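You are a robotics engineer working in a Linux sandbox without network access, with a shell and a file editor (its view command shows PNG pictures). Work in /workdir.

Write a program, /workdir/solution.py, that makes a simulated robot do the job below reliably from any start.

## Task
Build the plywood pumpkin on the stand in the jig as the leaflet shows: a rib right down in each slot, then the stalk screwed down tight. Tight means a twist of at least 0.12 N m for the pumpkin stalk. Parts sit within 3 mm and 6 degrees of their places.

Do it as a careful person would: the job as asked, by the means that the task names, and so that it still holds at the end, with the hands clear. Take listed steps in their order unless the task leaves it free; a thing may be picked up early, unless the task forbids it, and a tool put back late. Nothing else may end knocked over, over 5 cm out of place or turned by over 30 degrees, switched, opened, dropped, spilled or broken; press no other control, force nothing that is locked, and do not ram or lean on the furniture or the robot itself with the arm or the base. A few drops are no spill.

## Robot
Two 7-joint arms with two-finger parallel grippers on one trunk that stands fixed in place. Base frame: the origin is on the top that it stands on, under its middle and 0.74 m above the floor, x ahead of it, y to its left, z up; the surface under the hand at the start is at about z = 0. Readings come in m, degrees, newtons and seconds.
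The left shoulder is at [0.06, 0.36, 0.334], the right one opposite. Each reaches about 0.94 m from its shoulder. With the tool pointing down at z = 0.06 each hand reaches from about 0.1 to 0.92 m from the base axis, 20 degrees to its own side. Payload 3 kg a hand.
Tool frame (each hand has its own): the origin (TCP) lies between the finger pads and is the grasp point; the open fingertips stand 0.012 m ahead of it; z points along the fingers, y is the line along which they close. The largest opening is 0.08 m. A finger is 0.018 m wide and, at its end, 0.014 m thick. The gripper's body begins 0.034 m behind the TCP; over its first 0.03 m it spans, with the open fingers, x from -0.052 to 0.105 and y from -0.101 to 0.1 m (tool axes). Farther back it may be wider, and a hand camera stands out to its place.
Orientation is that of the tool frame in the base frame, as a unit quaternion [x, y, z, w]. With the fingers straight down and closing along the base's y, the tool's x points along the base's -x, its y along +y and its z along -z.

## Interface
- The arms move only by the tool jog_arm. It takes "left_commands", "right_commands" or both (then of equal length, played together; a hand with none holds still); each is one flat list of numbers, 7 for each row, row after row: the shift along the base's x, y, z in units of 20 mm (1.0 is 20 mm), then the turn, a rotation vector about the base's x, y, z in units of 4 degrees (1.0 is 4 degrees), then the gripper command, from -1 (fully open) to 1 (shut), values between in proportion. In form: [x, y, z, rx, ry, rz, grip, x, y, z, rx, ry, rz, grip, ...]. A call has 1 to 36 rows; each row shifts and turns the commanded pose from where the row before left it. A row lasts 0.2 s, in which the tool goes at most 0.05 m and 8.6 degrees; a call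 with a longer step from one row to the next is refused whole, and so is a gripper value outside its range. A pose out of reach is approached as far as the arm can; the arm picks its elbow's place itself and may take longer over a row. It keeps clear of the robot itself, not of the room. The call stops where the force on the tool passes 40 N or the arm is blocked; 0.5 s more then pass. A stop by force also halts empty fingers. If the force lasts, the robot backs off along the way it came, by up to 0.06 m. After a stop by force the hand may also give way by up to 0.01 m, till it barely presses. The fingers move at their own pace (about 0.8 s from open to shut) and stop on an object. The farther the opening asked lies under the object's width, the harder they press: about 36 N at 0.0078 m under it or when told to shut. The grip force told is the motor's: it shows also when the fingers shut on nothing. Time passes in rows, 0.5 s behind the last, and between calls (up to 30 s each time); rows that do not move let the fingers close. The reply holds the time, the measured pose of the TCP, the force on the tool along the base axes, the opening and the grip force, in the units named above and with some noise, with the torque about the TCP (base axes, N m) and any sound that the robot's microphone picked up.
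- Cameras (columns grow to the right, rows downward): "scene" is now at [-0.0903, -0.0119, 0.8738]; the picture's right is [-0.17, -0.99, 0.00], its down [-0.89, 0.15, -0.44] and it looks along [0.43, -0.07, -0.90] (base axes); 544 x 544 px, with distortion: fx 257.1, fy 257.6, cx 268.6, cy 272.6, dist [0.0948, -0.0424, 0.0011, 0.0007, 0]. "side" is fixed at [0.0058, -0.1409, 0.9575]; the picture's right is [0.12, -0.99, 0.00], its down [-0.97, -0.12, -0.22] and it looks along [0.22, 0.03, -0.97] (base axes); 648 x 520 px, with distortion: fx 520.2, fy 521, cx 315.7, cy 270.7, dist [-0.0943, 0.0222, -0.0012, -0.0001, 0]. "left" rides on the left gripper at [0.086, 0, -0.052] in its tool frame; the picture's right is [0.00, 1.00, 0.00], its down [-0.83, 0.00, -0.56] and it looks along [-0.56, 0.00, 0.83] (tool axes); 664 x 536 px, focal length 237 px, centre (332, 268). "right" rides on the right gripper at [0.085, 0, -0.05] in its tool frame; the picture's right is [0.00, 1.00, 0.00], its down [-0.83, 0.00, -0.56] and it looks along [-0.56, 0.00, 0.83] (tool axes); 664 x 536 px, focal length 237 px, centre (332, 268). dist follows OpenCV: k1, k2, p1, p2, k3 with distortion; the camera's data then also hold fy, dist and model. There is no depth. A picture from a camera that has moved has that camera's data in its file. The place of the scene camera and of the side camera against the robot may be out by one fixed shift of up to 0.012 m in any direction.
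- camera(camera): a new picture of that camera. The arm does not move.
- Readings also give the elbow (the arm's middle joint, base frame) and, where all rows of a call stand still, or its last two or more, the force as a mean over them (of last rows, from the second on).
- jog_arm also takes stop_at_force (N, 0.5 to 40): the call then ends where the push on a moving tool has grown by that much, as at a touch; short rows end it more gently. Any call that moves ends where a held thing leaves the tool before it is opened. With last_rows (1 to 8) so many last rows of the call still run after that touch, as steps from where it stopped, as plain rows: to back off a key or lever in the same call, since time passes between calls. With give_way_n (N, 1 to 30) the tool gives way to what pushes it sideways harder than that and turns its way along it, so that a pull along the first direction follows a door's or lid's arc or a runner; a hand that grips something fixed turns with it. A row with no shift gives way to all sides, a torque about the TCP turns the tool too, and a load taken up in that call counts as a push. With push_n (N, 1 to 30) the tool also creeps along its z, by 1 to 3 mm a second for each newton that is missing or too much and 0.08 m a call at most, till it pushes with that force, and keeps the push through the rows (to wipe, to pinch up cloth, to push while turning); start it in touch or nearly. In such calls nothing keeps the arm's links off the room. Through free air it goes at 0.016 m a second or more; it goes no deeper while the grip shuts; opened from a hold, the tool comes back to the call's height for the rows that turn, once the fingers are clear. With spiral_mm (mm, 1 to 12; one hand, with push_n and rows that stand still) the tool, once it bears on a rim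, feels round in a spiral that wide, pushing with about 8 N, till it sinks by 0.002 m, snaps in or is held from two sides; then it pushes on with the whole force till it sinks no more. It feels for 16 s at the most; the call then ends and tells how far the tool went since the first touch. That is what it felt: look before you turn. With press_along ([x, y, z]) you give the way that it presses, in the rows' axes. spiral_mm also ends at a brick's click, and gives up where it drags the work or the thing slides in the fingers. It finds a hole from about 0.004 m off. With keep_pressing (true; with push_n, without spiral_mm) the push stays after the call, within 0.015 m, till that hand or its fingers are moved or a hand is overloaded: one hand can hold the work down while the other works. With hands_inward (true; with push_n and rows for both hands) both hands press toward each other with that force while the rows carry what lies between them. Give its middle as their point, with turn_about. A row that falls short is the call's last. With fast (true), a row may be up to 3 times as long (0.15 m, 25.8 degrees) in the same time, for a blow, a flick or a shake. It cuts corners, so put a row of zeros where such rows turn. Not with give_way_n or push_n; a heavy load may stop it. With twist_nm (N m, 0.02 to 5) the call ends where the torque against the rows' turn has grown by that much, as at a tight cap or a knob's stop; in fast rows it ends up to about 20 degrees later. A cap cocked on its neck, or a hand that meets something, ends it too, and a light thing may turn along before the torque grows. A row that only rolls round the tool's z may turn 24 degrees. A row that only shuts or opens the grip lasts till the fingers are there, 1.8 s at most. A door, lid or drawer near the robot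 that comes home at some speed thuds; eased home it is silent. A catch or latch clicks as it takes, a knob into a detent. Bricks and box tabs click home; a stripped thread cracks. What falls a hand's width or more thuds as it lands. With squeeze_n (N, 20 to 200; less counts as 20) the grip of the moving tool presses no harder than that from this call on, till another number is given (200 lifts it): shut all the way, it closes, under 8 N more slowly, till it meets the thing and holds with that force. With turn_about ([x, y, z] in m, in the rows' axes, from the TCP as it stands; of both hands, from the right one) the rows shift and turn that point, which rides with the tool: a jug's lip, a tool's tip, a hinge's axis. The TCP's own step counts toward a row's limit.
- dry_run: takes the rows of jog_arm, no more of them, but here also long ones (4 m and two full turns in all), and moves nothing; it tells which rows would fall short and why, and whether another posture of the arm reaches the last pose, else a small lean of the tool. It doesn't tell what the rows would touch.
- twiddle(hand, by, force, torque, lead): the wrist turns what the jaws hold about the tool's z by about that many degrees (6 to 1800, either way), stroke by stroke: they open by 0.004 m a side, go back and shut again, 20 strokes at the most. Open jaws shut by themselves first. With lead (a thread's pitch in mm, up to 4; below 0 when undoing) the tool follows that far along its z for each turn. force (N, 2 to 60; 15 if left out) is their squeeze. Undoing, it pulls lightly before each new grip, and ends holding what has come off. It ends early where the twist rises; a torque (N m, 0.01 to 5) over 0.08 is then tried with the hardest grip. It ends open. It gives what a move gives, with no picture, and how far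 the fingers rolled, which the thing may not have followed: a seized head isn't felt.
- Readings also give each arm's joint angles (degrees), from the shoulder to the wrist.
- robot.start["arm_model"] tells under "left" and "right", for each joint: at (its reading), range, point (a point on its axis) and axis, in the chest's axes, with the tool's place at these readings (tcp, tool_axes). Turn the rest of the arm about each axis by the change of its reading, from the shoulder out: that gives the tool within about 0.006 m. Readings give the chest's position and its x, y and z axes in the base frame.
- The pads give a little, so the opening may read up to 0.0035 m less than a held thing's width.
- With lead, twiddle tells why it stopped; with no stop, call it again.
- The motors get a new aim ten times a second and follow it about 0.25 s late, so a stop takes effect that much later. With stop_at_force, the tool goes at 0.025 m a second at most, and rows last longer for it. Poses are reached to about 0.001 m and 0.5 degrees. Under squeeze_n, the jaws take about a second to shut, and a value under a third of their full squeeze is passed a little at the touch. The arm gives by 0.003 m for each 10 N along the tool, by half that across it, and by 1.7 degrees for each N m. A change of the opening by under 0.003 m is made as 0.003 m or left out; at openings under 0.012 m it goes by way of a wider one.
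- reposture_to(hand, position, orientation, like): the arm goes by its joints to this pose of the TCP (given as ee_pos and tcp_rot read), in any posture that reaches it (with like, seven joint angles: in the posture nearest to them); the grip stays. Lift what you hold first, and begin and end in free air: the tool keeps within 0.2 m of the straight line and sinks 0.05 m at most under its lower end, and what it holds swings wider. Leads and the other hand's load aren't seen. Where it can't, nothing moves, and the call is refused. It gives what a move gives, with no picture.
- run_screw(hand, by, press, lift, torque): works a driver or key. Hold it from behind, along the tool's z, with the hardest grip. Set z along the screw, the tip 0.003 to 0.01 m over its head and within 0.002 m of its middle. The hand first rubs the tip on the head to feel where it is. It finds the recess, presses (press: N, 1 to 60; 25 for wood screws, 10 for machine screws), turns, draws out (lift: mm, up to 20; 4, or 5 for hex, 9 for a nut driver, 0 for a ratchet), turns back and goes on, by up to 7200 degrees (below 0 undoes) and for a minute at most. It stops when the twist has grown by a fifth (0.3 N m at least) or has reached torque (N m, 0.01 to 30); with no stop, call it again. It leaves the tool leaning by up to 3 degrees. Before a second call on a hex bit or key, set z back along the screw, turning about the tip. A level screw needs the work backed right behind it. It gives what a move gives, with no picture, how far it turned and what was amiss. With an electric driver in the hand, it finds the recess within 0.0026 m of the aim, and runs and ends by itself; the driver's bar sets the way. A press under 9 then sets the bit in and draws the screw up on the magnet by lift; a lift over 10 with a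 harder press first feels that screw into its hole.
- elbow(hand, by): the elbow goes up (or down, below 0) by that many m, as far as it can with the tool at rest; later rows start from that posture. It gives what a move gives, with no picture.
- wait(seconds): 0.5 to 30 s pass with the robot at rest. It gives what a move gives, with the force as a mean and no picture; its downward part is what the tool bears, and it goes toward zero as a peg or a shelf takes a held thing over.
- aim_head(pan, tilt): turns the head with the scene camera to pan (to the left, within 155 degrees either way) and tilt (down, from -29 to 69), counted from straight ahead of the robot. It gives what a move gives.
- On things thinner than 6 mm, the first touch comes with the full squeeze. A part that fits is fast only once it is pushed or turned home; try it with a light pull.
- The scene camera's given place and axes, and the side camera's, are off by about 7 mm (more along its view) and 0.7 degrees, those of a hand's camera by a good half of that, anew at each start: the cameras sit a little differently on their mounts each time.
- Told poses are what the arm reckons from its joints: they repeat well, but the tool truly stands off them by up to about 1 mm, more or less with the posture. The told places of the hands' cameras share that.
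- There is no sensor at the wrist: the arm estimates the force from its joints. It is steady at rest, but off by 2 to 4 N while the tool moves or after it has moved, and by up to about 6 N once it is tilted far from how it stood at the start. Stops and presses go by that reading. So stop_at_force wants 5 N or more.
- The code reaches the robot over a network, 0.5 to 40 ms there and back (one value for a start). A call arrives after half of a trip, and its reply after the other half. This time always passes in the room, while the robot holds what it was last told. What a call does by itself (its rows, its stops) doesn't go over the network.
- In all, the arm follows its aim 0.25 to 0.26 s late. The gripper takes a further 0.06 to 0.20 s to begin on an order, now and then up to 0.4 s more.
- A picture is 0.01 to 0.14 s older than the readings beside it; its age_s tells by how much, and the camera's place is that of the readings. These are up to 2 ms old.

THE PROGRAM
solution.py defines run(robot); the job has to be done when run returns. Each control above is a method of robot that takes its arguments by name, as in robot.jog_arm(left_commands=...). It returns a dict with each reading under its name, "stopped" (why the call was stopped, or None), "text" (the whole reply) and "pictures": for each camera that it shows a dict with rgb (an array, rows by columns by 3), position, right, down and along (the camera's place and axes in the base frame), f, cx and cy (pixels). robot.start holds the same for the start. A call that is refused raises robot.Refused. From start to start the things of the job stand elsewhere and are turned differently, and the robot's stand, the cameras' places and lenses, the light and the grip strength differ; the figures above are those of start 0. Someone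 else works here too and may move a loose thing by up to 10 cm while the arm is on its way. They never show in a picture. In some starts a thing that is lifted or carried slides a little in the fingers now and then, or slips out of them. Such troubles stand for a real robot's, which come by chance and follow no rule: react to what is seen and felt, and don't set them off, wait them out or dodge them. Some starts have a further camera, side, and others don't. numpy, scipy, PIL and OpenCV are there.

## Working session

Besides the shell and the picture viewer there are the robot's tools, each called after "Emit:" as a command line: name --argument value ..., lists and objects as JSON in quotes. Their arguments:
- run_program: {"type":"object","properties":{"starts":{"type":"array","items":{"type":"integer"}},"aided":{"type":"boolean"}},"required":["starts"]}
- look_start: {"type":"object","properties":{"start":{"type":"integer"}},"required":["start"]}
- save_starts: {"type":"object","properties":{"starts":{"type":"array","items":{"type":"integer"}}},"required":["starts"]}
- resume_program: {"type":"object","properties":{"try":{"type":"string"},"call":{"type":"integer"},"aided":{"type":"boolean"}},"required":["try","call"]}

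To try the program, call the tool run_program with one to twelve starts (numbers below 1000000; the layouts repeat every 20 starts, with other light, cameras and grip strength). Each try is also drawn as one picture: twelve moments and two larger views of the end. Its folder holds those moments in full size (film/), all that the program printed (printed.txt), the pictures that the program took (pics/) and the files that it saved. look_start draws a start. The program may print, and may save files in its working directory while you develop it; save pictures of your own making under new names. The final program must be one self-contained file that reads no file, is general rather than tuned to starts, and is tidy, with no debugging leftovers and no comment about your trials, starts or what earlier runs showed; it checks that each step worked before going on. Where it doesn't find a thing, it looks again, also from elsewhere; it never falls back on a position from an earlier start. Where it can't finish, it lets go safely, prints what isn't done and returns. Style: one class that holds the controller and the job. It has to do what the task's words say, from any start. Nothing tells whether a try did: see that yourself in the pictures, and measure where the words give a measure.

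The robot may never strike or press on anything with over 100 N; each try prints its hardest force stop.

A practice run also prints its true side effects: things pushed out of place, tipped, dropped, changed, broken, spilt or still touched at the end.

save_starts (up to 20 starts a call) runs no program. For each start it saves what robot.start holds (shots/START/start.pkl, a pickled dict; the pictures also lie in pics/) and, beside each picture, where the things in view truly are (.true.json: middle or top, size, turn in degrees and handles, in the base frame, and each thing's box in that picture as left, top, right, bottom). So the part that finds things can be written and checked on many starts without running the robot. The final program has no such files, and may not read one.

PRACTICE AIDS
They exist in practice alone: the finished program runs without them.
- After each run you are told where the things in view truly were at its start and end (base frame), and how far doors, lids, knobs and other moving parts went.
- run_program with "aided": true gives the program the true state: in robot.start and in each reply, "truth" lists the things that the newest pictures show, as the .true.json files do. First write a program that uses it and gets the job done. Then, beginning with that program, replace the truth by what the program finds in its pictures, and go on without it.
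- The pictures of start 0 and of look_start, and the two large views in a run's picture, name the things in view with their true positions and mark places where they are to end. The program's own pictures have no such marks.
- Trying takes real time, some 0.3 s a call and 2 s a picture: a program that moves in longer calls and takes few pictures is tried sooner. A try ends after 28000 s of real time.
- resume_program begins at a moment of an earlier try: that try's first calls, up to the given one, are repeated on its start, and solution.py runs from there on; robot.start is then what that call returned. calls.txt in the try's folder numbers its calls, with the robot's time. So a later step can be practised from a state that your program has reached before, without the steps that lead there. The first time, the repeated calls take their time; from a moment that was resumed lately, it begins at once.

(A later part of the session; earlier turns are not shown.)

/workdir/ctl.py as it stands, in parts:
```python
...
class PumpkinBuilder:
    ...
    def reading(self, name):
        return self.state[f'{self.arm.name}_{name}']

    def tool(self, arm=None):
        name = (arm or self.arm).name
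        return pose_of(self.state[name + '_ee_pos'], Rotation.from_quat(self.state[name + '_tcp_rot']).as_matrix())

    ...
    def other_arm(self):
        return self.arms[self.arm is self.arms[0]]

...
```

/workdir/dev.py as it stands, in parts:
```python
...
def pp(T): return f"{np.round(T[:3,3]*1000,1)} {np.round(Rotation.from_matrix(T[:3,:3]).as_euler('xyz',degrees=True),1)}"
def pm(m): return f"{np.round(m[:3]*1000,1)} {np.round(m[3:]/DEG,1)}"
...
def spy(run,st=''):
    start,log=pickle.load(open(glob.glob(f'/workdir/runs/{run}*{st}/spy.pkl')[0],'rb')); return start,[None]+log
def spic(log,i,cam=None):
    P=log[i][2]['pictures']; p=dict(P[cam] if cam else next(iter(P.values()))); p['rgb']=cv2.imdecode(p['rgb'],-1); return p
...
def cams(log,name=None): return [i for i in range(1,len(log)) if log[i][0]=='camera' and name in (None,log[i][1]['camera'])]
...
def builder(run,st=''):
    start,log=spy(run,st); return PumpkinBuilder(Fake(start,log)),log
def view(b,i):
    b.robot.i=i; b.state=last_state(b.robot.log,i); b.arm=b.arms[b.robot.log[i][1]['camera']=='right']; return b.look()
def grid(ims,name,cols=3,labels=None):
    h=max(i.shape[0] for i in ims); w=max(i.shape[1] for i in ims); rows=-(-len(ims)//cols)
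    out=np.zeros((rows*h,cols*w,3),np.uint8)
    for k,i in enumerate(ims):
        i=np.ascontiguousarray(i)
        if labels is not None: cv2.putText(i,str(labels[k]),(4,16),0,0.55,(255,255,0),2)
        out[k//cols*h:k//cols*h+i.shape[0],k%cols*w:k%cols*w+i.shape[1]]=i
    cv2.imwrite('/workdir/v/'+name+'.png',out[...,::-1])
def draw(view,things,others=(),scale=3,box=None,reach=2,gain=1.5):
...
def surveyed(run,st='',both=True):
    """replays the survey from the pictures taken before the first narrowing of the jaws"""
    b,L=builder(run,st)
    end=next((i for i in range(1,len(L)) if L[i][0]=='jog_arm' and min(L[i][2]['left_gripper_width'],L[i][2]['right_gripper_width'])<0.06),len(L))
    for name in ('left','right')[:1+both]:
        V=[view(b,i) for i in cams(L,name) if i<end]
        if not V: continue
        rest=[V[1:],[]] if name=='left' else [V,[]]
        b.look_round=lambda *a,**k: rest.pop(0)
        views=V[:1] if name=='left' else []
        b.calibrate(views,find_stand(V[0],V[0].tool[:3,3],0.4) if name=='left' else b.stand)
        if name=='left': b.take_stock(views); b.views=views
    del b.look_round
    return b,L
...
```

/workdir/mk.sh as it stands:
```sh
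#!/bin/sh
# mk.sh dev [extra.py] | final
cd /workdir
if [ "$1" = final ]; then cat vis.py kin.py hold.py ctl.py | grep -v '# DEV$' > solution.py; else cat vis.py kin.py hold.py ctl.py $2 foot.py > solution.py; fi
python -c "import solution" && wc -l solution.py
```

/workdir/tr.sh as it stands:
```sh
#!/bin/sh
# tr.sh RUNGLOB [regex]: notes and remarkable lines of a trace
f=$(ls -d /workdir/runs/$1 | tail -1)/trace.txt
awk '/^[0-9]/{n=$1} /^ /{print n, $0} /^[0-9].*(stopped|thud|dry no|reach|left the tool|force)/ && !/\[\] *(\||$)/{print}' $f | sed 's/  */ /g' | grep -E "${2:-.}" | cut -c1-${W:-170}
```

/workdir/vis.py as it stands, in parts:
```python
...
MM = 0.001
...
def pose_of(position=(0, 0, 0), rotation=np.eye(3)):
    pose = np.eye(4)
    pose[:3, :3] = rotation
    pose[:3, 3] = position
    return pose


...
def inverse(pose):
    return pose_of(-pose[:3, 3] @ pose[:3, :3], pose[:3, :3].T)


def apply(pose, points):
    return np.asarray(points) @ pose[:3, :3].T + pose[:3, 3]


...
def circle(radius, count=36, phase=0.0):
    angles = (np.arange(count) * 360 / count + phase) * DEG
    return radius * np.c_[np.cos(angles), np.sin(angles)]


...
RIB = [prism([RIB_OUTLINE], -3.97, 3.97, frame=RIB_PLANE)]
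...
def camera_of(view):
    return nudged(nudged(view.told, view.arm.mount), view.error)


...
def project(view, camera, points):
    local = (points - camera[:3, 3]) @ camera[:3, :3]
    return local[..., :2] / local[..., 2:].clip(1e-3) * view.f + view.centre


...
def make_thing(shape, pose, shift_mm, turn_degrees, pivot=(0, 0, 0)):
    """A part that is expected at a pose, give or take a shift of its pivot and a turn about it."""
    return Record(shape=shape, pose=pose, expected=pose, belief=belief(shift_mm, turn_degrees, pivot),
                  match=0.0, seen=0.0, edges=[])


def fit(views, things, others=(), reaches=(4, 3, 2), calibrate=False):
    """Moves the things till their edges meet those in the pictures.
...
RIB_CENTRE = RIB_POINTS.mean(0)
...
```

Emit:
run_program --starts '[62,63,65,66]' --aided true

```text
start 62: the program ran to its end; ended at 1578 s after 1541 calls; force stops 0; side effects: none; picture: runs/023_start62/film.png
truly, at the start (base frame, m): pumpkin rib middle [0.3, 0.051, 0.067], turned 90.0 degrees; pumpkin rib middle [0.365, 0.051, 0.067], turned 90.0 degrees; pumpkin rib middle [0.43, 0.051, 0.067], turned 90.0 degrees; pumpkin rib middle [0.3, -0.321, 0.067], turned -90.0 degrees; pumpkin rib middle [0.365, -0.321, 0.067], turned -90.0 degrees; pumpkin rib middle [0.43, -0.321, 0.067], turned -90.0 degrees; pumpkin stalk middle [0.176, -0.257, 0.021], turned -142.0 degrees; pumpkin leaflet middle [0.589, -0.212, 0.133], turned -86.0 degrees; slotted oak stand middle [0.365, -0.135, 0.064], turned -90.0 degrees; bow-tie wedge middle [0.395, 0.2, 0.007], turned -20.0 degrees; bow-tie wedge middle [0.325, 0.2, 0.007], turned -120.0 degrees; grooved frame rail middle [0.36, 0.27, 0.011], turned 0.0 degrees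; grooved frame rail middle [0.36, 0.34, 0.011], turned 0.0 degrees
truly, at the end (base frame, m): pumpkin rib middle [0.322, -0.111, 0.067], turned 150.0 degrees; pumpkin rib middle [0.365, -0.085, 0.067], turned 90.0 degrees; pumpkin rib middle [0.408, -0.111, 0.067], turned 30.0 degrees; pumpkin rib middle [0.322, -0.161, 0.067], turned -150.0 degrees; pumpkin rib middle [0.185, 0.147, 0.004], turned 0.0 degrees; pumpkin rib middle [0.442, -0.188, 0.018], turned -9.0 degrees; pumpkin stalk middle [0.176, -0.257, 0.021], turned -142.0 degrees
Stopped: the ribs would not go into their slots
Not done: 2 slots are without a rib; the stalk is not screwed down tight.
-0.3839 DROP LOST FOUND DROP LOST FOUND SHOWN SHOWN SHOWN SHOWN SHOWN SHOWN SHOWN SHOWN LAYDOWN FOUND LAYDOWN FOUND LAYDOWN FOUND LAYDOWN FOUND LAYDOWN FOUND LAYDOWN FOUND LAYDOWN FOUND LAYDOWN FOUND pecks 5

start 63: the program ran to its end; ended at 716 s after 517 calls; force stops 0; side effects: none; picture: runs/023_start63/film.png
truly, at the start (base frame, m): pumpkin rib middle [0.3, 0.051, 0.067], turned 90.0 degrees; pumpkin rib middle [0.365, 0.051, 0.067], turned 90.0 degrees; pumpkin rib middle [0.43, 0.051, 0.067], turned 90.0 degrees; pumpkin rib middle [0.3, -0.321, 0.067], turned -90.0 degrees; pumpkin rib middle [0.365, -0.321, 0.067], turned -90.0 degrees; pumpkin rib middle [0.43, -0.321, 0.067], turned -90.0 degrees; pumpkin stalk middle [0.126, -0.123, 0.021], turned 130.0 degrees; pumpkin leaflet middle [0.59, -0.116, 0.133], turned -85.0 degrees; bow-tie wedge middle [0.395, 0.2, 0.007], turned -20.0 degrees; slotted oak stand middle [0.365, -0.135, 0.064], turned -90.0 degrees; bow-tie wedge middle [0.325, 0.2, 0.007], turned -120.0 degrees; grooved frame rail middle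 [0.36, 0.27, 0.011], turned 0.0 degrees; grooved frame rail middle [0.36, 0.34, 0.011], turned 0.0 degrees
truly, at the end (base frame, m): pumpkin rib middle [0.322, -0.109, 0.067], turned 149.0 degrees; pumpkin rib middle [0.366, -0.085, 0.067], turned 89.0 degrees; pumpkin rib middle [0.409, -0.111, 0.067], turned 30.0 degrees; pumpkin rib middle [0.321, -0.159, 0.067], turned -151.0 degrees; pumpkin rib middle [0.364, -0.185, 0.067], turned -91.0 degrees; pumpkin rib middle [0.408, -0.161, 0.067], turned -30.0 degrees; pumpkin stalk middle [0.365, -0.135, 0.139], turned 111.0 degrees
Done: six ribs are down in their slots and the stalk is tight.
-0.376 DROP LOST FOUND PUTBACK SHOWN DROP LOST FOUND SHOWN DROPSTALK LOST pecks 6

start 65: the program ran to its end; ended at 502 s after 473 calls; force stops 0; side effects: none; picture: runs/023_start65/film.png
truly, at the start (base frame, m): pumpkin rib middle [0.3, 0.051, 0.067], turned 90.0 degrees; pumpkin rib middle [0.365, 0.051, 0.067], turned 90.0 degrees; pumpkin rib middle [0.43, 0.051, 0.067], turned 90.0 degrees; pumpkin rib middle [0.3, -0.321, 0.067], turned -90.0 degrees; pumpkin rib middle [0.365, -0.321, 0.067], turned -90.0 degrees; pumpkin rib middle [0.43, -0.321, 0.067], turned -90.0 degrees; pumpkin stalk middle [0.19, -0.218, 0.021], turned 80.0 degrees; pumpkin leaflet middle [0.584, -0.048, 0.133], turned -83.0 degrees; bow-tie wedge middle [0.395, 0.2, 0.007], turned -20.0 degrees; slotted oak stand middle [0.365, -0.135, 0.064], turned -90.0 degrees; bow-tie wedge middle [0.325, 0.2, 0.007], turned -120.0 degrees
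truly, at the end (base frame, m): pumpkin rib middle [0.322, -0.11, 0.067], turned 150.0 degrees; pumpkin rib middle [0.365, -0.085, 0.067], turned 90.0 degrees; pumpkin rib middle [0.408, -0.11, 0.067], turned 30.0 degrees; pumpkin rib middle [0.14, -0.265, 0.004], turned 50.0 degrees; pumpkin rib middle [0.365, -0.186, 0.067], turned -90.0 degrees; pumpkin rib middle [0.409, -0.161, 0.067], turned -30.0 degrees; pumpkin stalk middle [0.192, -0.21, 0.021], turned 79.0 degrees
Stopped: a rib cannot be gripped where it lies
Not done: 1 slots are without a rib; the stalk is not screwed down tight.
-0.388 DROP LOST FOUND LAYDOWN FOUND LAYDOWN FOUND DROP LOST FOUND pecks 5

start 66: the program ran to its end; ended at 1349 s after 1411 calls; force stops 1, the hardest at 40 N; side effects: none; picture: runs/023_start66/film.png
truly, at the start (base frame, m): pumpkin rib middle [0.3, 0.051, 0.067], turned 90.0 degrees; pumpkin rib middle [0.365, 0.051, 0.067], turned 90.0 degrees; pumpkin rib middle [0.43, 0.051, 0.067], turned 90.0 degrees; pumpkin rib middle [0.3, -0.321, 0.067], turned -90.0 degrees; pumpkin rib middle [0.365, -0.321, 0.067], turned -90.0 degrees; pumpkin rib middle [0.43, -0.321, 0.067], turned -90.0 degrees; pumpkin stalk middle [0.17, -0.118, 0.021], turned 160.0 degrees; pumpkin leaflet middle [0.606, -0.033, 0.133], turned -92.0 degrees; bow-tie wedge middle [0.395, 0.2, 0.007], turned -20.0 degrees; slotted oak stand middle [0.365, -0.135, 0.064], turned -90.0 degrees; bow-tie wedge middle [0.325, 0.2, 0.007], turned -120.0 degrees; grooved frame rail middle [0.36, 0.27, 0.011], turned 0.0 degrees
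truly, at the end (base frame, m): pumpkin rib middle [0.188, 0.152, 0.004], turned -61.0 degrees; pumpkin rib middle [0.366, -0.085, 0.067], turned 90.0 degrees; pumpkin rib middle [0.409, -0.11, 0.067], turned 30.0 degrees; pumpkin rib middle [0.3, -0.321, 0.067], turned -90.0 degrees; pumpkin rib middle [0.365, -0.321, 0.067], turned -90.0 degrees; pumpkin rib middle [0.43, -0.321, 0.067], turned -90.0 degrees; pumpkin stalk middle [0.17, -0.118, 0.021], turned 160.0 degrees
Stopped: the ribs would not go into their slots
Not done: 4 slots are without a rib; the stalk is not screwed down tight.
-0.3891 DROP LOST FOUND LAYDOWN FOUND FOUND LAYDOWN FOUND LAYDOWN FOUND LAYDOWN FOUND LAYDOWN FOUND LAYDOWN FOUND LAYDOWN FOUND LOST FOUND LOST FOUND LAYDOWN FOUND LAYDOWN FOUND LAYDOWN FOUND LAYDOWN FOUND pecks 2
```

```bash
cd /workdir; W=200 ./tr.sh '023_start62' | grep -v "check\|stand \| racked\|dry no\|gap " | sed -n 8,75p
```

```text
103 jogr t110.5 [ 416.2 -105.3 99.9] w0.0079 F[-0.8, 0.1, 2.5] ['stop_at_force'] ['row 14 : the force on the tool changed by as much as was ask'] | rib [ 9 0 33] z[0.009, 0.125] y30.0 t0
112 plan right 14.2 hold [ 59. 0. 101.] [180. 0. 180.] 0.024 lean 0 [51.9, 11.2, 2.1, 133.5, -1.1, 35.3, -35.0]
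120 held [([[0.0, 0.0, -0.0], [0.0, -0.0, -0.0]], 0.77, 0.69), ([[-0.7, 0.0, 0.4], [-0.4, -0.0, 0.5]], 0.89, 0.85)]
121 held [([[-0.0, 0.0, -0.0], [-0.0, -0.0, -0.0]], 0.77, 0.69), ([[-0.9, 0.0, 0.4], [-0.4, -0.0, 0.5]], 0.89, 0.69)]
121 carry 1
124 held [([[-0.0, 0.1, -0.0], [-0.0, 0.0, -0.0]], 0.75, 0.44), ([[0.2, 0.1, -0.4], [0.2, 0.0, -0.4]], 0.71, 0.44)]
126 jogr t135.2 [365.2 -76.3 112. ] w0.0079 F[-1.0, -0.2, 1.7] ['stop_at_force'] ['row 8 : the force on the tool changed by as much as was aske'] | rib [ 9 0 34] z[0.021, 0.136] y90.0 t0
127 firm 13 -1.2
136 plan right 21.1 hold [ 59. 0. 101.] [180. 0. 180.] 0.024 lean 0 [49.3, 6.4, 10.9, 140.5, -2.6, 33.3, -27.5]
144 held [([[0.0, 0.1, -0.0], [0.0, -0.0, -0.0]], 0.85, 0.77), ([[-0.2, 0.0, -0.4], [0.2, -0.0, -0.3]], 0.82, 0.77)]
145 held [([[0.0, -0.0, 0.0], [0.0, -0.0, 0.0]], 0.84, 0.69), ([[0.1, -0.0, -0.5], [0.4, -0.0, -0.4]], 0.8, 0.77)]
145 carry 1
148 held [([[-0.0, 0.0, -0.1], [-0.0, 0.1, -0.1]], 0.8, 0.67), ([[0.6, 0.0, -0.5], [0.4, 0.1, -0.6]], 0.77, 0.67)]
150 jogr t163.6 [ 315. -107.5 113. ] w0.0079 F[0.6, -0.5, 2.0] ['stop_at_force'] ['row 7 : the force on the tool changed by as much as was aske'] | rib [ 9 -1 33] z[0.022, 0.138] y150.0 t0
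151 jogr t165.3 [ 314.6 -107.2 111.4] w0.0079 F[0.7, -0.2, 0.6] ['stop_at_force'] ['row 6 : the force on the tool changed by as much as was aske'] | rib [ 8 0 33] z[0.02, 0.136] y150.0 t0
151 firm 13 9.9
153 jogr t168.5 [ 315. -107.1 112.3] w0.0079 F[0.2, 0.5, -0.3] ['stop_at_force'] ['row 8 : the force on the tool changed by as much as was aske'] | rib [ 8 0 33] z[0.021, 0.137] y150.0 t0
154 firm 13 -0.9
163 plan right 20.4 hold [ 59. 0. 101.] [180. 0. 180.] 0.024 lean 0 [-16.3, -11.1, 22.7, 161.3, 8.7, 29.3, 88.6]
171 held [([[-0.1, 0.1, -0.0], [-0.0, 0.0, -0.0]], 0.92, 0.89), ([[-0.7, 0.1, 0.6], [-0.5, 0.1, 0.7]], 0.93, 0.89)]
172 held [([[-0.0, -0.0, 0.0], [-0.0, 0.0, 0.0]], 0.94, 0.89), ([[-0.7, 0.0, 0.7], [-0.5, 0.0, 0.7]], 0.89, 0.89)]
172 DROP 10 12
175 LOST [ 0.416 -0.166 0.116]
197 spot [ 0.453 -0.194 0.036] ('[ 406.8 -117.7 40.5] [96.7 17.9 -7.8]', 0.8)
212 FOUND [ 406.5 -117.1 40.8] [96.9 17.6 -8. ] [ 0.449 -0.194 0.015] 0.81 0.99
212 loose plans 0 []
218 plan left 114.7 hold [ 59. 0. 101.] [180. 0. 180.] 0.024 lean 0 [56.2, 45.1, 19.7, 80.1, -16.4, 57.4, -10.9]
226 held [([[-0.0, -0.0, 0.1], [-0.0, -0.0, 0.1]], 0.93, 0.89), ([[-0.5, -0.0, 0.5], [-0.3, -0.1, 0.5]], 0.93, 0.89)]
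227 held [([[-0.0, -0.0, 0.0], [-0.0, -0.0, 0.0]], 0.93, 0.89), ([[-0.5, -0.0, 0.4], [-0.3, -0.0, 0.4]], 0.94, 0.89)]
227 carry 1
230 held [([[0.0, 0.1, 0.0], [0.0, -0.0, 0.0]], 0.89, 0.8), ([[-0.2, 0.2, 0.4], [-0.3, -0.0, 0.4]], 0.92, 0.8)]
232 jogl t264.6 [ 314.2 -164.9 101.3] w0.0079 F[-0.1, 1.4, 1.1] ['stop_at_force'] ['row 14 : the force on the tool changed by as much as was ask'] | rib [ 9 0 34] z[0.009, 0.125] y-150.0 t0
235 loose plans 0 []
241 plan left 140.7 hold [ 59. 0. 101.] [180. 0. 180.] 0.024 lean 0 [52.4, 50.4, 20.5, 70.9, -17.8, 61.5, -15.7]
249 held [([[-0.0, -0.1, 0.0], [-0.0, 0.0, 0.0]], 0.9, 0.89), ([[-0.6, -0.1, 0.5], [-0.4, -0.1, 0.5]], 0.92, 0.89)]
250 held [([[-0.0, -0.0, 0.0], [-0.0, -0.0, 0.0]], 0.91, 0.89), ([[-0.6, -0.0, 0.4], [-0.4, -0.1, 0.5]], 0.93, 0.89)]
250 DROP 1 7
253 LOST [ 0.365 -0.26 0.116]
275 spot [ 0.364 -0.39 0.031] ('[ 365.3 -328.7 90.3] [-178.1 87.9 91.1]', 0.86)
290 FOUND [ 365.7 -328.3 89.9] [-174.2 87.9 95. ] [ 0.364 -0.397 0.03 ] 0.92 0.98
290 loose plans 0 []
290 loose plans 23 [16.2 16.2 16.8 16.8]
295 plan left 16.2 hold [44.5 0. 25. ] [ 0. 75. 0.] 0.024 lean 13 [51.3, 51.4, 18.2, 81.8, -12.2, 37.5, -20.5]
296 pre ('[-0.6 0.8 -0.8] [ 0.1 -0.2 -0.3]', 0.94)
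302 held [([[0.0, 0.3, -0.0], [0.0, 0.1, -0.0]], 0.67, 0.44), ([[-0.5, 0.3, -0.4], [0.1, 0.1, -0.3]], 0.78, 0.44)]
315 SHOWN (array([44.5, 0.5, 24.2]), '[-0.2 -0.3 0.4] [ 0. -0.1 0.1]', 0.68)
315 own view [-0.2 0.5 -1. ] [-0.2 0.2 0.1] 0.72 0.89
323 held [([[-0.0, -0.1, -0.0], [0.0, 0.1, -0.0]], 0.69, 0.67), ([[-0.3, -0.1, -0.0], [0.3, 0.1, 0.2]], 0.69, 0.44)]
336 SHOWN (array([44.1, -0. , 23.5]), '[0.5 0. 1.8] [ 0. -0.1 -0.2]', 0.87)
336 own view [-0.7 0.2 -1.7] [ 0.2 0.3 -0.2] 0.77 0.56
337 held [([[0.0, -0.0, -0.0], [0.0, -0.0, -0.0]], 0.73, 0.56), ([[-0.4, -0.0, -0.5], [0.4, -0.1, -0.3]], 0.73, 0.56)]
350 SHOWN (array([43.9, 0. , 23.9]), '[0.9 0. 1.3] [ 0.1 -0.2 -0. ]', 0.71)
350 own view [-0.5 0.1 -0.9] [0.1 0.2 0.1] 0.73 0.89
358 held [([[-0.0, -0.1, -0.0], [-0.0, -0.1, -0.0]], 0.62, 0.67), ([[-0.4, -0.1, -0.2], [0.1, -0.1, -0.0]], 0.71, 0.44)]
371 SHOWN (array([43.6, 0.2, 23.9]), '[ 0.9 -0.2 0.8] [-0.2 -0.3 -0.1]', 0.71)
371 own view [-0.8 0.2 -0.7] [0.1 0.3 0.1] 0.74 0.89
372 held [([[-0.0, 0.0, -0.0], [-0.0, -0.1, -0.0]], 0.73, 0.89), ([[-0.5, -0.0, -0.9], [-0.3, -0.1, -0.8]], 0.78, 0.89)]
380 held [([[0.0, -0.1, -0.0], [0.0, -0.1, -0.0]], 0.62, 0.67), ([[-0.5, -0.1, -0.3], [0.1, -0.1, -0.1]], 0.72, 0.44)]
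393 SHOWN (array([43.6, 0.3, 24. ]), '[ 0.8 -0.4 0.6] [-0. -0.3 0. ]', 0.7)
393 own view [-0.8 0.2 -0.8] [-0.1 0.3 0.2] 0.76 0.89
394 held [([[-0.0, 0.0, -0.0], [-0.0, 0.1, -0.0]], 0.73, 0.89), ([[-0.4, -0.0, -0.8], [-0.3, 0.0, -0.7]], 0.76, 0.89)]
402 held [([[0.0, -0.1, -0.0], [0.0, -0.1, -0.0]], 0.67, 0.67), ([[-0.5, -0.1, -0.2], [0.2, -0.1, -0.0]], 0.76, 0.44)]
415 SHOWN (array([43.8, 0.2, 23.4]), '[ 0.5 -0.2 1.6] [-0.2 -0. -0.2]', 0.86)
415 own view [-0.6 0.3 -1.5] [ 0.1 0.3 -0.1] 0.73 0.67
416 held [([[0.0, -0.0, -0.0], [0.0, 0.0, -0.0]], 0.69, 0.56), ([[-0.5, -0.0, -0.6], [0.0, -0.0, -0.4]], 0.76, 0.56)]
429 SHOWN (array([43.1, 0.4, 23.8]), '[ 1.4 -0.4 1. ] [ 0.1 -0.4 -0. ]', 0.68)
429 own view [-1.2 0.3 -0.8] [-0.1 0.3 0.3] 0.76 0.89
437 held [([[0.0, -0.1, -0.0], [0.0, -0.1, -0.0]], 0.67, 0.67), ([[-0.5, -0.1, -0.3], [0.2, -0.1, -0.1]], 0.78, 0.44)]
```

```bash
cd /workdir && W=170 ./tr.sh '023_start62' | grep -v "check\|stand \| racked\|dry no\|gap \|held \[\|own view" | awk '$1>437 && $1<700'; echo; for s in 65 66; do echo == $s;  W=170 ./tr.sh "023_start$s" | grep -v "check\|stand \| racked\|dry no\|gap \|held \[(\[\|own view\|row .* the force on the tool changed\|survey\|carry" | head -48; done
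```

```text
450 SHOWN (array([44.1, 0.2, 23.5]), '[ 0.2 -0.2 1.3] [ 0.2 0. -0.1]', 0.82)
450 LAYDOWN
456 put down [244.3 203.3 92.8] [-102.3 38. 160.4] lean 50 17.0
480 spot [0.2 0.154 0.023] ('[264.6 216.5 3.6] [-90.1 -0. 171.9]', 0.74)
480 via [ 5. -71. 18. 168. 18. 82. -111.] [ 109. -52. -55. 168. -48. 59. -172.]
496 FOUND [265.3 216.6 2.7] [-89.9 -0.9 171.9] [0.198 0.155 0.004] 0.75 0.99
496 loose plans 0 []
496 loose plans 167 [18.4 18.7 19.2 19.8]
502 plan right 18.4 hold [ 74. -10.6 71.1] [ 0. 78. 90.] 0.044 lean 12 [27.1, 45.1, 51.5, 115.9, -43.7, 55.9, -156.8]
503 pre ('[-0.9 -3.3 -1. ] [-0.5 0. 0.9]', 0.8)
509 edge held ('[1.1 1. 0.6] [ 0.3 -0.3 0.3]', 0.71)
517 edge held None
518 edge held None
518 LAYDOWN
524 put down [136.2 79.9 4. ] [-90. 0. 0.1] lean 12 0.6
548 spot [0.2 0.148 0.015] ('[136.6 80.4 0.3] [-89.3 -5. 0. ]', 0.76)
563 FOUND [136.2 80.4 3. ] [-89.6 -1.6 -0.2] [0.194 0.151 0.005] 0.69 0.99
563 loose plans 0 []
563 loose plans 149 [16.8 17.2 17.7 18.2]
568 plan right 16.8 hold [ 74. -10.6 71.1] [ 0. 78. 90.] 0.044 lean 12 [59.7, 23.0, 10.7, 139.7, -13.5, 5.6, -7.6]
569 pre ('[ 0.1 -2.6 -0.5] [-0.7 -0.1 1.6]', 0.81)
575 edge held None
575 LAYDOWN
581 put down [102.4 161.6 4.5] [-90. 0. -60.] lean 12 0.8
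605 spot [0.199 0.146 0.013] ('[103.7 161.8 0.2] [-89.2 -4.4 -60.2]', 0.79)
620 FOUND [104.1 162.2 3.3] [-89.6 -0.9 -60.4] [0.194 0.147 0.005] 0.67 0.99
620 loose plans 0 []
620 loose plans 154 [17.1 17.7 18. 19.8]
625 plan right 17.1 hold [ 74. -10.6 71.1] [ 0. 78. 90.] 0.044 lean 12 [53.7, 22.6, 17.9, 136.5, -51.3, 20.3, 88.5]
626 pre ('[-0.1 -2.2 -1.2] [-0.7 -0.2 0.9]', 0.75)
629 jogr t665.4 [200.8 132.7 14.9] w0.0436 F[-0.4, -1.0, 1.8] ['stop_at_force'] ['row 4 : the force on the tool changed by as much as was aske'] 
633 edge held ('[0.9 1.4 0.4] [ 0.7 -0.3 0.2]', 0.69)
636 refused reposture_to it found no way there; nothing moved
636 refused reposture_to it found no way there; nothing moved
641 edge held None
642 edge held None
642 LAYDOWN
648 put down [136.2 79.9 4. ] [-90. 0. 0.] lean 11 0.6
649 jogr t699.7 [208.9 150.1 15.3] w0.0277 F[0.3, 1.2, 2.4] ['stop_at_force'] ['row 6 : the force on the tool changed by as much as was aske'] 
672 spot [0.199 0.147 0.015] ('[136.1 79.1 0.5] [-89.3 -4.4 0.1]', 0.78)
687 FOUND [135.7 79.5 2.4] [-89.3 -1.8 -0.2] [0.194 0.15 0.005] 0.69 0.99
687 loose plans 0 []
687 loose plans 154 [16.9 17.2 17.7 18.2]
692 plan right 16.9 hold [ 74. -10.6 71.1] [ 0. 78. 90.] 0.044 lean 13 [60.4, 22.9, 10.2, 140.3, -12.6, 4.8, -8.2]
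693 pre ('[ 0.1 -3.1 -0.8] [-0.9 -0.3 1.7]', 0.8)
696 jogr t737.8 [209.8 151. 14.5] w0.0436 F[0.4, -0.6, 1.6] ['stop_at_force'] ['row 4 : the force on the tool changed by as much as was aske'] 

== 65
89 plan right 20.0 hold [ 59. 0. 101.] [180. 0. 180.] 0.024 lean 0 [47.6, 16.5, 1.1, 125.2, -0.7, 38.2, -40.9]
98 DROP 1 11
101 LOST [0.426 0.008 0.115]
123 spot [0.43 0.191 0.013] ('[343.2 147.6 3.8] [-89.8 0.6 -24.3]', 0.86)
138 FOUND [342.9 147.4 3.5] [-89.9 -0.3 -24.3] [0.425 0.188 0.004] 0.88 0.94
138 loose plans 4 [35.1 36.1 36.5 37.5]
143 plan right 35.1 hold [ 58.7 -10.6 110. ] [ 82.6 -31.2 -165.9] 0.044 lean 12 [53.5, 43.7, 1.2, 95.6, 16.9, 37.3, 97.6]
144 pre ('[ 0.2 0.1 -0.3] [ 0.1 -0. -0. ]', 0.86)
151 edge held ('[ 3.4 -0.6 0.5] [-0.1 -0.8 0.5]', 0.89)
151 LAYDOWN
157 put down [101.9 157.1 4. ] [-90. -0. -57.1] lean 12 0.7
181 spot [0.199 0.148 0.014] ('[101.6 157.9 4.5] [-89.9 0.7 -57.1]', 0.82)
196 FOUND [101.5 157.8 4.1] [-89.8 0.4 -57.3] [0.192 0.148 0.004] 0.88 0.99
196 loose plans 59 [17.7 23.2 26.3 26.4]
201 plan right 17.7 hold [72. -9. 57.5] [ 90. 78. 180.] 0.044 lean 0 [59.0, 22.4, 14.4, 135.7, -13.8, 22.8, 64.5]
202 pre ('[ 0.3 -0.9 -0.2] [-0.6 -0.1 -0.3]', 0.88)
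209 edge held ('[ 2.2 0.9 -2.9] [ 0.6 -2.3 0.2]', 0.81)
217 edge held None
218 edge held None
218 LAYDOWN
224 put down [241.1 -35. 4. ] [-90. -0. 104.2] lean 1 0.4
230 via [ 68. -14. 7. 156. 2. 36. -107.] [ 9. -62. 40. 157. 35. 80. -96.]
249 spot [0.161 0.003 0.014] ('[240.5 -35. 4. ] [-90.2 -0.4 103.8]', 0.89)
264 FOUND [240.2 -35.5 3.6] [-90. -0.3 103.8] [0.158 0.004 0.004] 0.9 0.97
264 loose plans 26 [17.2 18.2 18.3 22.2]
269 plan right 17.2 hold [72. -9. 57.5] [ 90. 78. 180.] 0.044 lean 0 [70.5, 10.6, 3.2, 156.4, -2.2, 12.8, -106.0]
270 pre ('[ 0.2 -1.4 -0.9] [-0.4 -0.2 0.4]', 0.88)
277 edge held ('[ 3.8 0.7 -4.2] [ 0.5 -3. 0.5]', 0.79)
285 edge held ('[-0.1 0.2 0. ] [-0.2 0. -0.4]', 0.82)
285 meet right [350.9 -14.3 115.2] [-45.2 -4.6 4.9] 14.7 taker [ 49. 0. 114.] [180. -7. 180.]
319 plan right 15.2 hold [ 59. 0. 101.] [180. 0. 180.] 0.024 lean 0 [51.1, 11.1, 3.0, 133.4, -1.3, 35.8, -35.0]
342 plan right 20.8 hold [ 59. 0. 101.] [180. 0. 180.] 0.024 lean 0 [48.8, 6.3, 11.3, 140.7, -2.4, 33.2, -28.0]
365 plan right 20.4 hold [ 59. 0. 101.] [180. 0. 180.] 0.024 lean 0 [-16.3, -10.8, 22.8, 161.2, 8.7, 29.1, 88.3]
389 plan left 15.1 hold [ 59. 0. 101.] [180. 0. 180.] 0.024 lean 0 [54.2, 50.3, 17.8, 70.5, -15.6, 61.4, -16.4]
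412 plan left 19.9 hold [ 59. 0. 101.] [180. 0. 180.] 0.024 lean 0 [55.8, 45.6, 20.3, 79.4, -16.9, 58.1, -10.3]
421 DROP 7 12
422 jogl t467.2 [ 311.8 -194.6 146.8] w0.0161 F[0.7, -0.6, -1.1] [] ['heard: thud'] 
424 LOST [ 0.312 -0.194 0.116]
446 spot [ 0.151 -0.26 0.012] ('[ 56.5 -260.2 3.7] [90. -0.1 50. ]', 0.89)
446 refused reposture_to it found no way there; nothing moved
456 refused reposture_to it found no way there; nothing moved
456 refused reposture_to it found no way there; nothing moved
456 refused reposture_to it found no way there; nothing moved
467 FOUND [ 56.1 -259.7 4.2] [90.5 0.7 49.9] [ 0.148 -0.261 0.003] 0.86 0.97
467 loose plans 1 [56.4]
== 66
89 plan right 20.0 hold [ 59. 0. 101.] [180. 0. 180.] 0.024 lean 0 [48.0, 16.8, 0.7, 124.8, -0.6, 38.6, -41.1]
112 plan right 14.2 hold [ 59. 0. 101.] [180. 0. 180.] 0.024 lean 0 [50.9, 11.3, 3.2, 133.2, -1.5, 35.8, -35.1]
135 plan right 20.9 hold [ 59. 0. 101.] [180. 0. 180.] 0.024 lean 0 [48.7, 6.4, 11.4, 140.5, -2.5, 33.3, -28.0]
144 DROP 9 11
147 LOST [ 0.315 -0.106 0.116]
149 via [ 42. -20. 4. 162. 2. 38. -106.] [-17. -83. 40. 163. 40. 96. -66.]
170 spot [ 0.134 -0.003 0.036] ('[ 76.7 33.1 -34. ] [ 0.2 -79.4 148.7]', 0.91)
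185 FOUND [ 76.5 33.6 -32.3] [ 0.6 -79.5 148.5] [0.127 0.003 0.037] 0.93 0.99
185 loose plans 32 [32.5 33. 33.1 33.1]
191 plan left 32.5 hold [68. 0. 99.] [180. -45. 180.] 0.024 lean 35 [45.8, 17.4, 19.7, 135.6, 16.0, 58.0, -156.9]
192 pre ('[ 0.2 -0.5 -0.9] [-0.2 -0.1 0.2]', 0.93)
198 LAYDOWN
204 put down [116.5 82.5 -14.4] [ -59.5 -26.9 -112.5] lean 50 16.9
228 spot [0.175 0.019 0.012] ('[111.3 87.9 2.2] [-88.9 -0.5 -98.9]', 0.76)
243 FOUND [111.4 87.8 2.7] [-89.7 -0.9 -98.7] [0.173 0.02 0.004] 0.72 0.99
243 loose plans 106 [31.3 32.1 32.2 32.5]
248 plan left 31.3 hold [74. -9. 72.] [-90. -90. 0.] 0.044 lean 1 [71.7, 8.1, 0.8, 160.9, 0.1, 10.0, -116.3]
249 pre None
270 spot [ 0.121 -0.041 0.013] ('[58.9 27. 3.8] [-90.1 -0.4 -99.7]', 0.78)
285 FOUND [59. 27.2 3.1] [-90. -1.1 -99.6] [ 0.119 -0.042 0.004] 0.71 0.99
285 loose plans 29 [50.3 50.9 51.4 51.5]
291 plan right 50.3 hold [ 67.4 -11.5 100. ] [120.9 -51.8 142.7] 0.044 lean 23 [45.2, 8.6, 21.0, 156.1, 21.1, 34.9, -155.3]
292 pre ('[-0.2 -0.6 0.3] [ 0.2 -0.1 1.1]', 0.84)
298 edge held None
298 LAYDOWN
304 put down [128.9 262.7 4.4] [ -90. 0. -121.8] lean 22 1.4
328 spot [0.164 0.175 0.017] ('[123.6 260.6 0.8] [ -88.5 -0.3 -119.1]', 0.75)
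343 FOUND [122.3 260.9 1.8] [ -89.5 -1. -118.9] [0.156 0.176 0.003] 0.74 0.99
343 loose plans 136 [24.9 28.1 29. 30.9]
373 plan right 31.8 hold [72. -9. 57.5] [ 90. 78. 180.] 0.044 lean 1 [120.6, 32.3, -36.5, 126.4, 35.8, 33.1, 98.0]
374 pre ('[ 0.4 -3.8 0.4] [-0.9 -0.1 1. ]', 0.83)
380 edge held ('[ 3.8 1.7 -4.1] [ 0.6 -3.1 0.3]', 0.78)
380 LAYDOWN
386 put down [156.3 68.3 4.3] [-90. 0. 15.2] lean 1 0.3
410 spot [0.202 0.148 0.014] ('[158. 68.3 1.3] [-90.1 -1.6 14.8]', 0.72)
425 FOUND [157.2 68.9 2.8] [-90.1 -0.8 15. ] [0.195 0.152 0.003] 0.72 0.99
425 loose plans 114 [16.8 17.2 17.7 17.8]
430 plan right 16.8 hold [ 74. -10.6 71.1] [ 0. 78. 90.] 0.044 lean 12 [55.6, 24.2, 15.6, 137.6, -0.8, 8.8, -35.1]
431 pre ('[-0.5 -1.5 -1.2] [-0. -0.1 0.8]', 0.86)
438 edge held None
438 LAYDOWN
444 put down [136.1 80. 4. ] [-90. 0. -0.] lean 12 0.4
468 spot [0.203 0.149 0.015] ('[137.6 81. 1.1] [-89.9 -1.2 -0.3]', 0.75)
483 FOUND [137.3 81.3 2.5] [-90. -0.9 -0.2] [0.195 0.152 0.003] 0.74 0.99
483 loose plans 123 [16.8 17.2 17.7 18.1]
488 plan right 16.8 hold [ 74. -10.6 71.1] [ 0. 78. 90.] 0.044 lean 12 [58.7, 23.5, 11.8, 139.0, -11.0, 6.5, -10.2]
489 pre ('[-0.6 -2.2 -0.9] [-0.2 -0.1 1.1]', 0.83)
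496 edge held None
```

```bash
cd /workdir && cat > t1.py <<'E'
from dev import *
s,L=spy('023','62')
c=cams(L)
ims=[spic(L,i)['rgb'][:445] for i in c if 197<i<=212][:2]+[spic(L,i)['rgb'][:445] for i in (302,)]
s,L=spy('023','65'); c=cams(L); ims+=[spic(L,i)['rgb'][:445] for i in c[-3:]]
grid(ims,'a',3)
E
python t1.py
```

```text
(no output)
```

View /workdir/v/a.png

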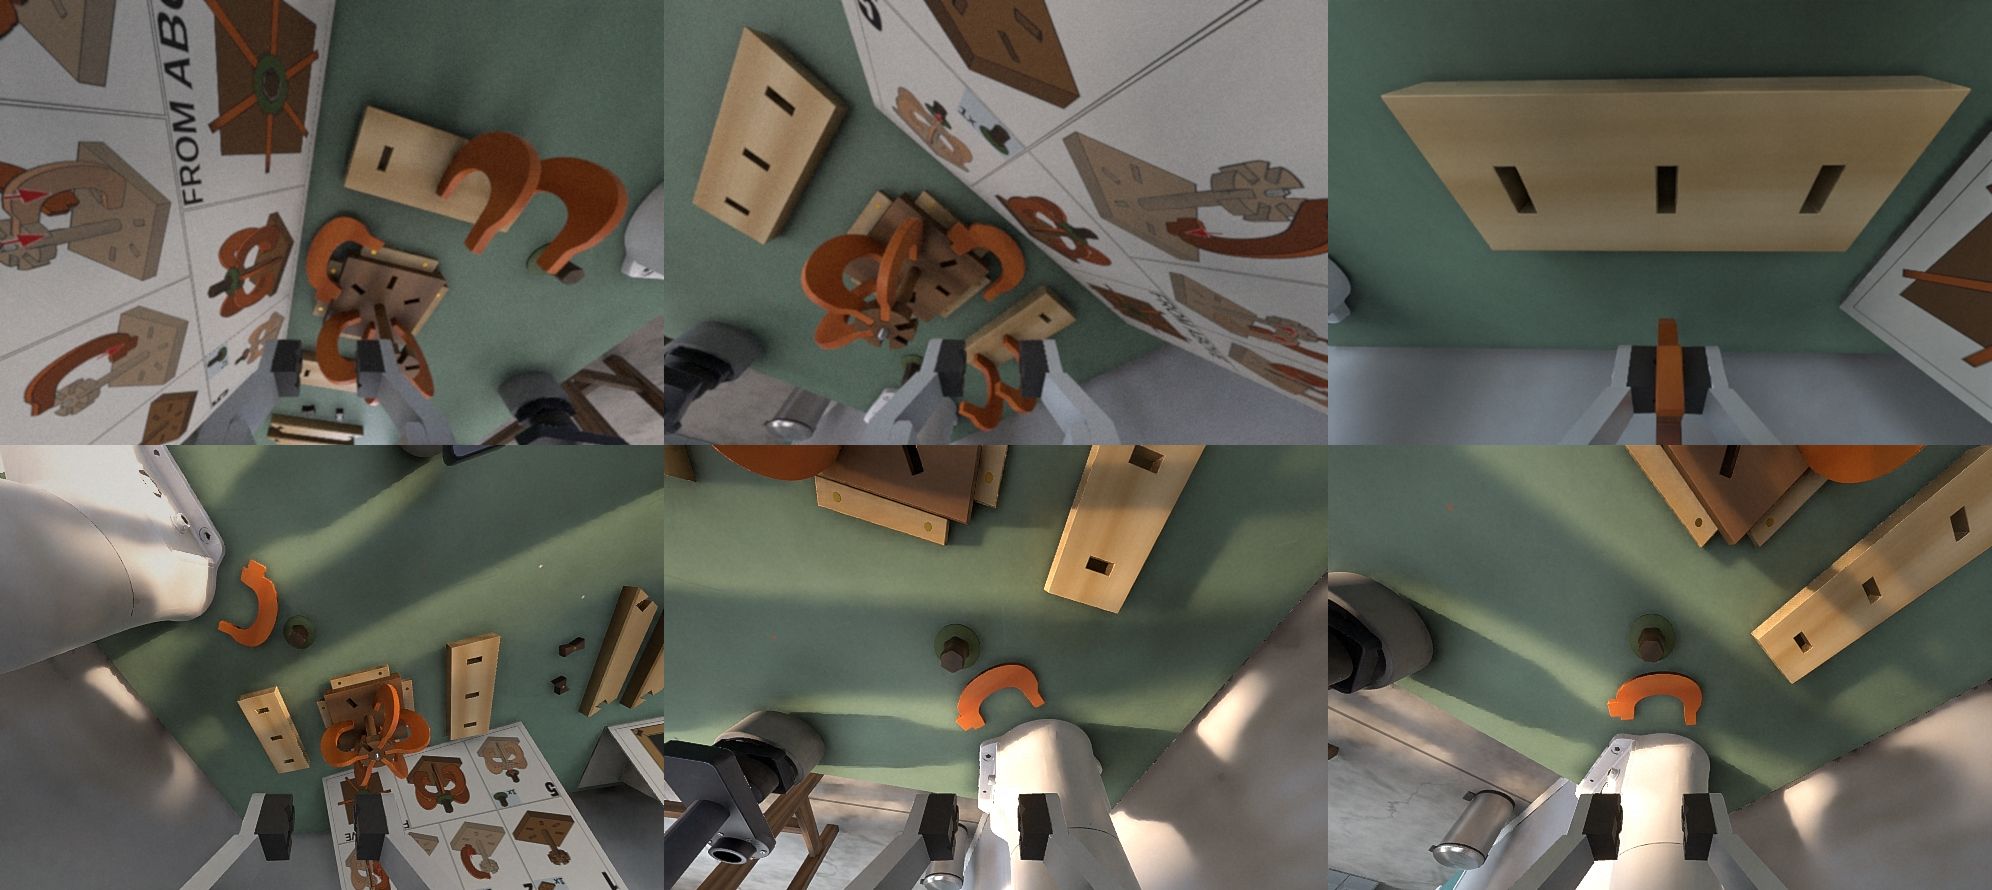

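```bash
cd /workdir && cat > t1.py <<'E'
from dev import *
def P(s):
    v=[float(x) for x in s.replace('[',' ').replace(']',' ').split()]
    return pose_of(np.array(v[:3])*MM,Rotation.from_euler('xyz',v[3:],degrees=True).as_matrix())
b,L=surveyed('023','62'); print(pm(b.arms[1].mount))
c=[i for i in cams(L) if 548<i<=569]; V=[view(b,i) for i in c]; print(c,[pp(v.tool) for v in V])
print([t for t in L[c[-1]][2]['truth'] if 'rib' in t['name'] and t['centre'][1]>0.1])
r=make_thing(RIB,P('[136.2 79.9 4. ] [-90. 0. 0.1]'),[3,0.3,3],[0.2,3,0.2],RIB_CENTRE)
fit(V[:3],[r],[],(4,3,2,2)); print(pp(r.pose),r.match)
ims=[draw(v,[r],scale=500) for v in V]
b.state=L[573][2]; print(L[573][0],b.reading('gripper_width'))
held=inverse(b.tool())@r.pose
v=view(b,575); e=make_thing(RIB,v.tool@held,3,5)
ims+=[draw(v,[e],scale=500),cv2.resize(spic(L,575)['rgb'][200:445,170:490],None,fx=1.5,fy=1.5)]
grid(ims,'a',3)
E
python t1.py
```

```text
    survey 10 [-2.6  0.2  8.6] [-0.4 -0.3 -0.6] [ 364.2 -135.1    0. ] [-0.   0.  -0.1] [0.9, 0.96, 0.93, 0.94, 0.94, 0.95, 0.95] [ 174.4 -256.9   -0.3] [-0.  -0.1 28.9] ('[ 491.4 -217.8    0.4] [-0.  -0.1  3.4]', 0.92) [0.66, 0.49]
[ 1.9  0.2 -6.2] [ 0.5 -0.1 -0.2]
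[553, 558, 563, 569] ['[209.6  93.  210.2] [179.8  -0.  -75.3]', '[252.2 136.1 210.2] [-179.9    0.1  -14.9]', '[210.1 209.5 210. ] [-179.8    0.    75.2]', '[208.5 139.7  69.8] [-178.3   12.3  -89.8]']
[{'name': 'pumpkin rib', 'centre': [0.186, 0.148, 0.004], 'size': [0.076, 0.008, 0.116], 'yaw': 0.0, 'tilt': 90, 'foot_top_z': [0.0, 0.008]}]
[135.9  80.4   4.2] [-89.9   0.   -0.3] 0.670241165175527
jog_arm 0.0277
```

View /workdir/v/a.png

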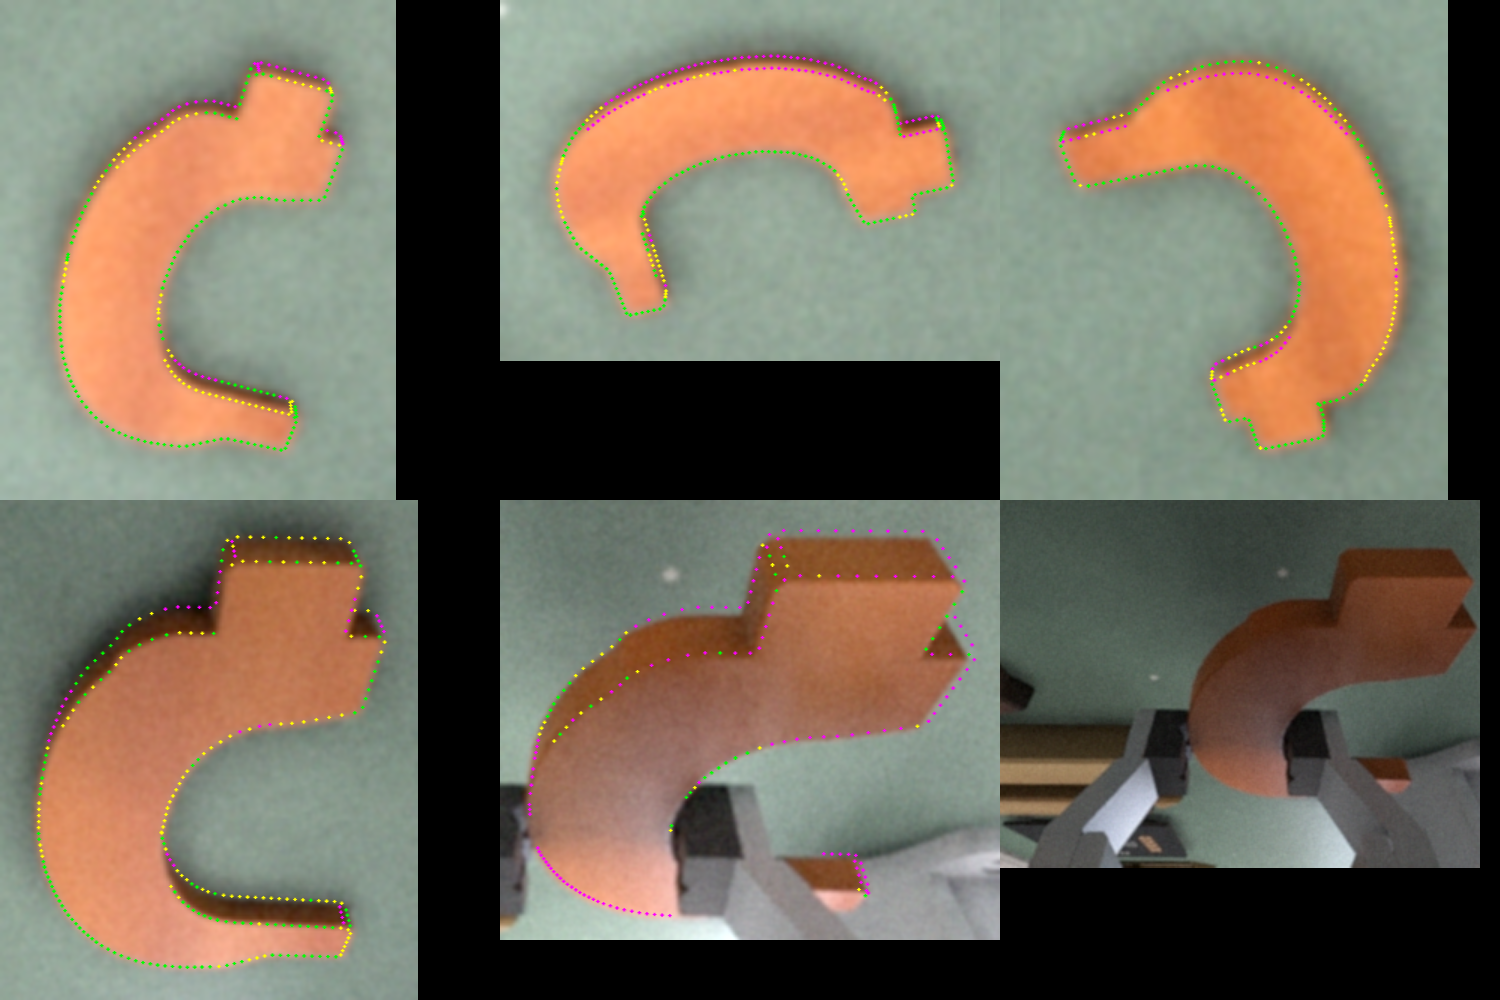

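```bash
cd /workdir && cat > t1.py <<'E'
from dev import *
b,L=surveyed('023','62')
c=[i for i in cams(L,'right') if 302<i<=316]; c2=[i for i in cams(L,'left') if 302<i<=316]; print(c,c2)
ims=[]
def over(b,L,i):
    v=view(b,i); im=spic(L,i)['rgb'][:445].copy(); im=(255*(im/255*1.5).clip(0,1)**0.8).astype(np.uint8)
    T=b.tool(b.other_arm()); cam=camera_of(v)
    for (xs,ys,zs) in (((-56, 48), (-105, 105), (-110, -30)),((48, 111), (-55, 55), (-100, -32))):
        C=np.array(list(product(xs,ys,zs)))*MM
        for a in range(8):
            for k in (1,2,4):
                if a&k: continue
                pts=apply(T,np.linspace(C[a],C[a|k],30)); ok=(pts-cam[:3,3])@cam[:3,2]>0.01
                for p in project(v,cam,pts[ok]):
                    if abs(p).max()<2000: cv2.circle(im,(int(p[0]),int(p[1])),1,(255,255,0),-1)
    return im
ims.append(over(b,L,c[-1]))
ims.append(over(b,L,c2[-1]))
b,L=builder('023','62')
for n in ('left','right','scene'): ims.append(b.robot.start['pictures'][n]['rgb'])
b,L=surveyed('023','65'); c=[i for i in cams(L) if 285<=i<=312]; print(c); ims.append(over(b,L,c[1]))
grid(ims,'a',3)
E
python t1.py
```

```text
    survey 10 [-2.6  0.2  8.6] [-0.4 -0.3 -0.6] [ 364.2 -135.1    0. ] [-0.   0.  -0.1] [0.9, 0.96, 0.93, 0.94, 0.94, 0.95, 0.95] [ 174.4 -256.9   -0.3] [-0.  -0.1 28.9] ('[ 491.4 -217.8    0.4] [-0.  -0.1  3.4]', 0.92) [0.66, 0.49]
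[314] [309]
    survey 10 [3.2 0.2 6.7] [0.2 0.1 0.1] [ 364.9 -135.     0. ] [0.  0.  0.1] [0.94, 0.97, 0.95, 0.94, 0.96, 0.95, 0.97] [ 190.6 -218.2   -0.2] [-0.1 -0.1 15.5] ('[488.4 -59.9   0.8] [-0.  -0.1  7.5]', 0.93) [0.65, 0.49]
[285, 298, 305, 307, 312]
```

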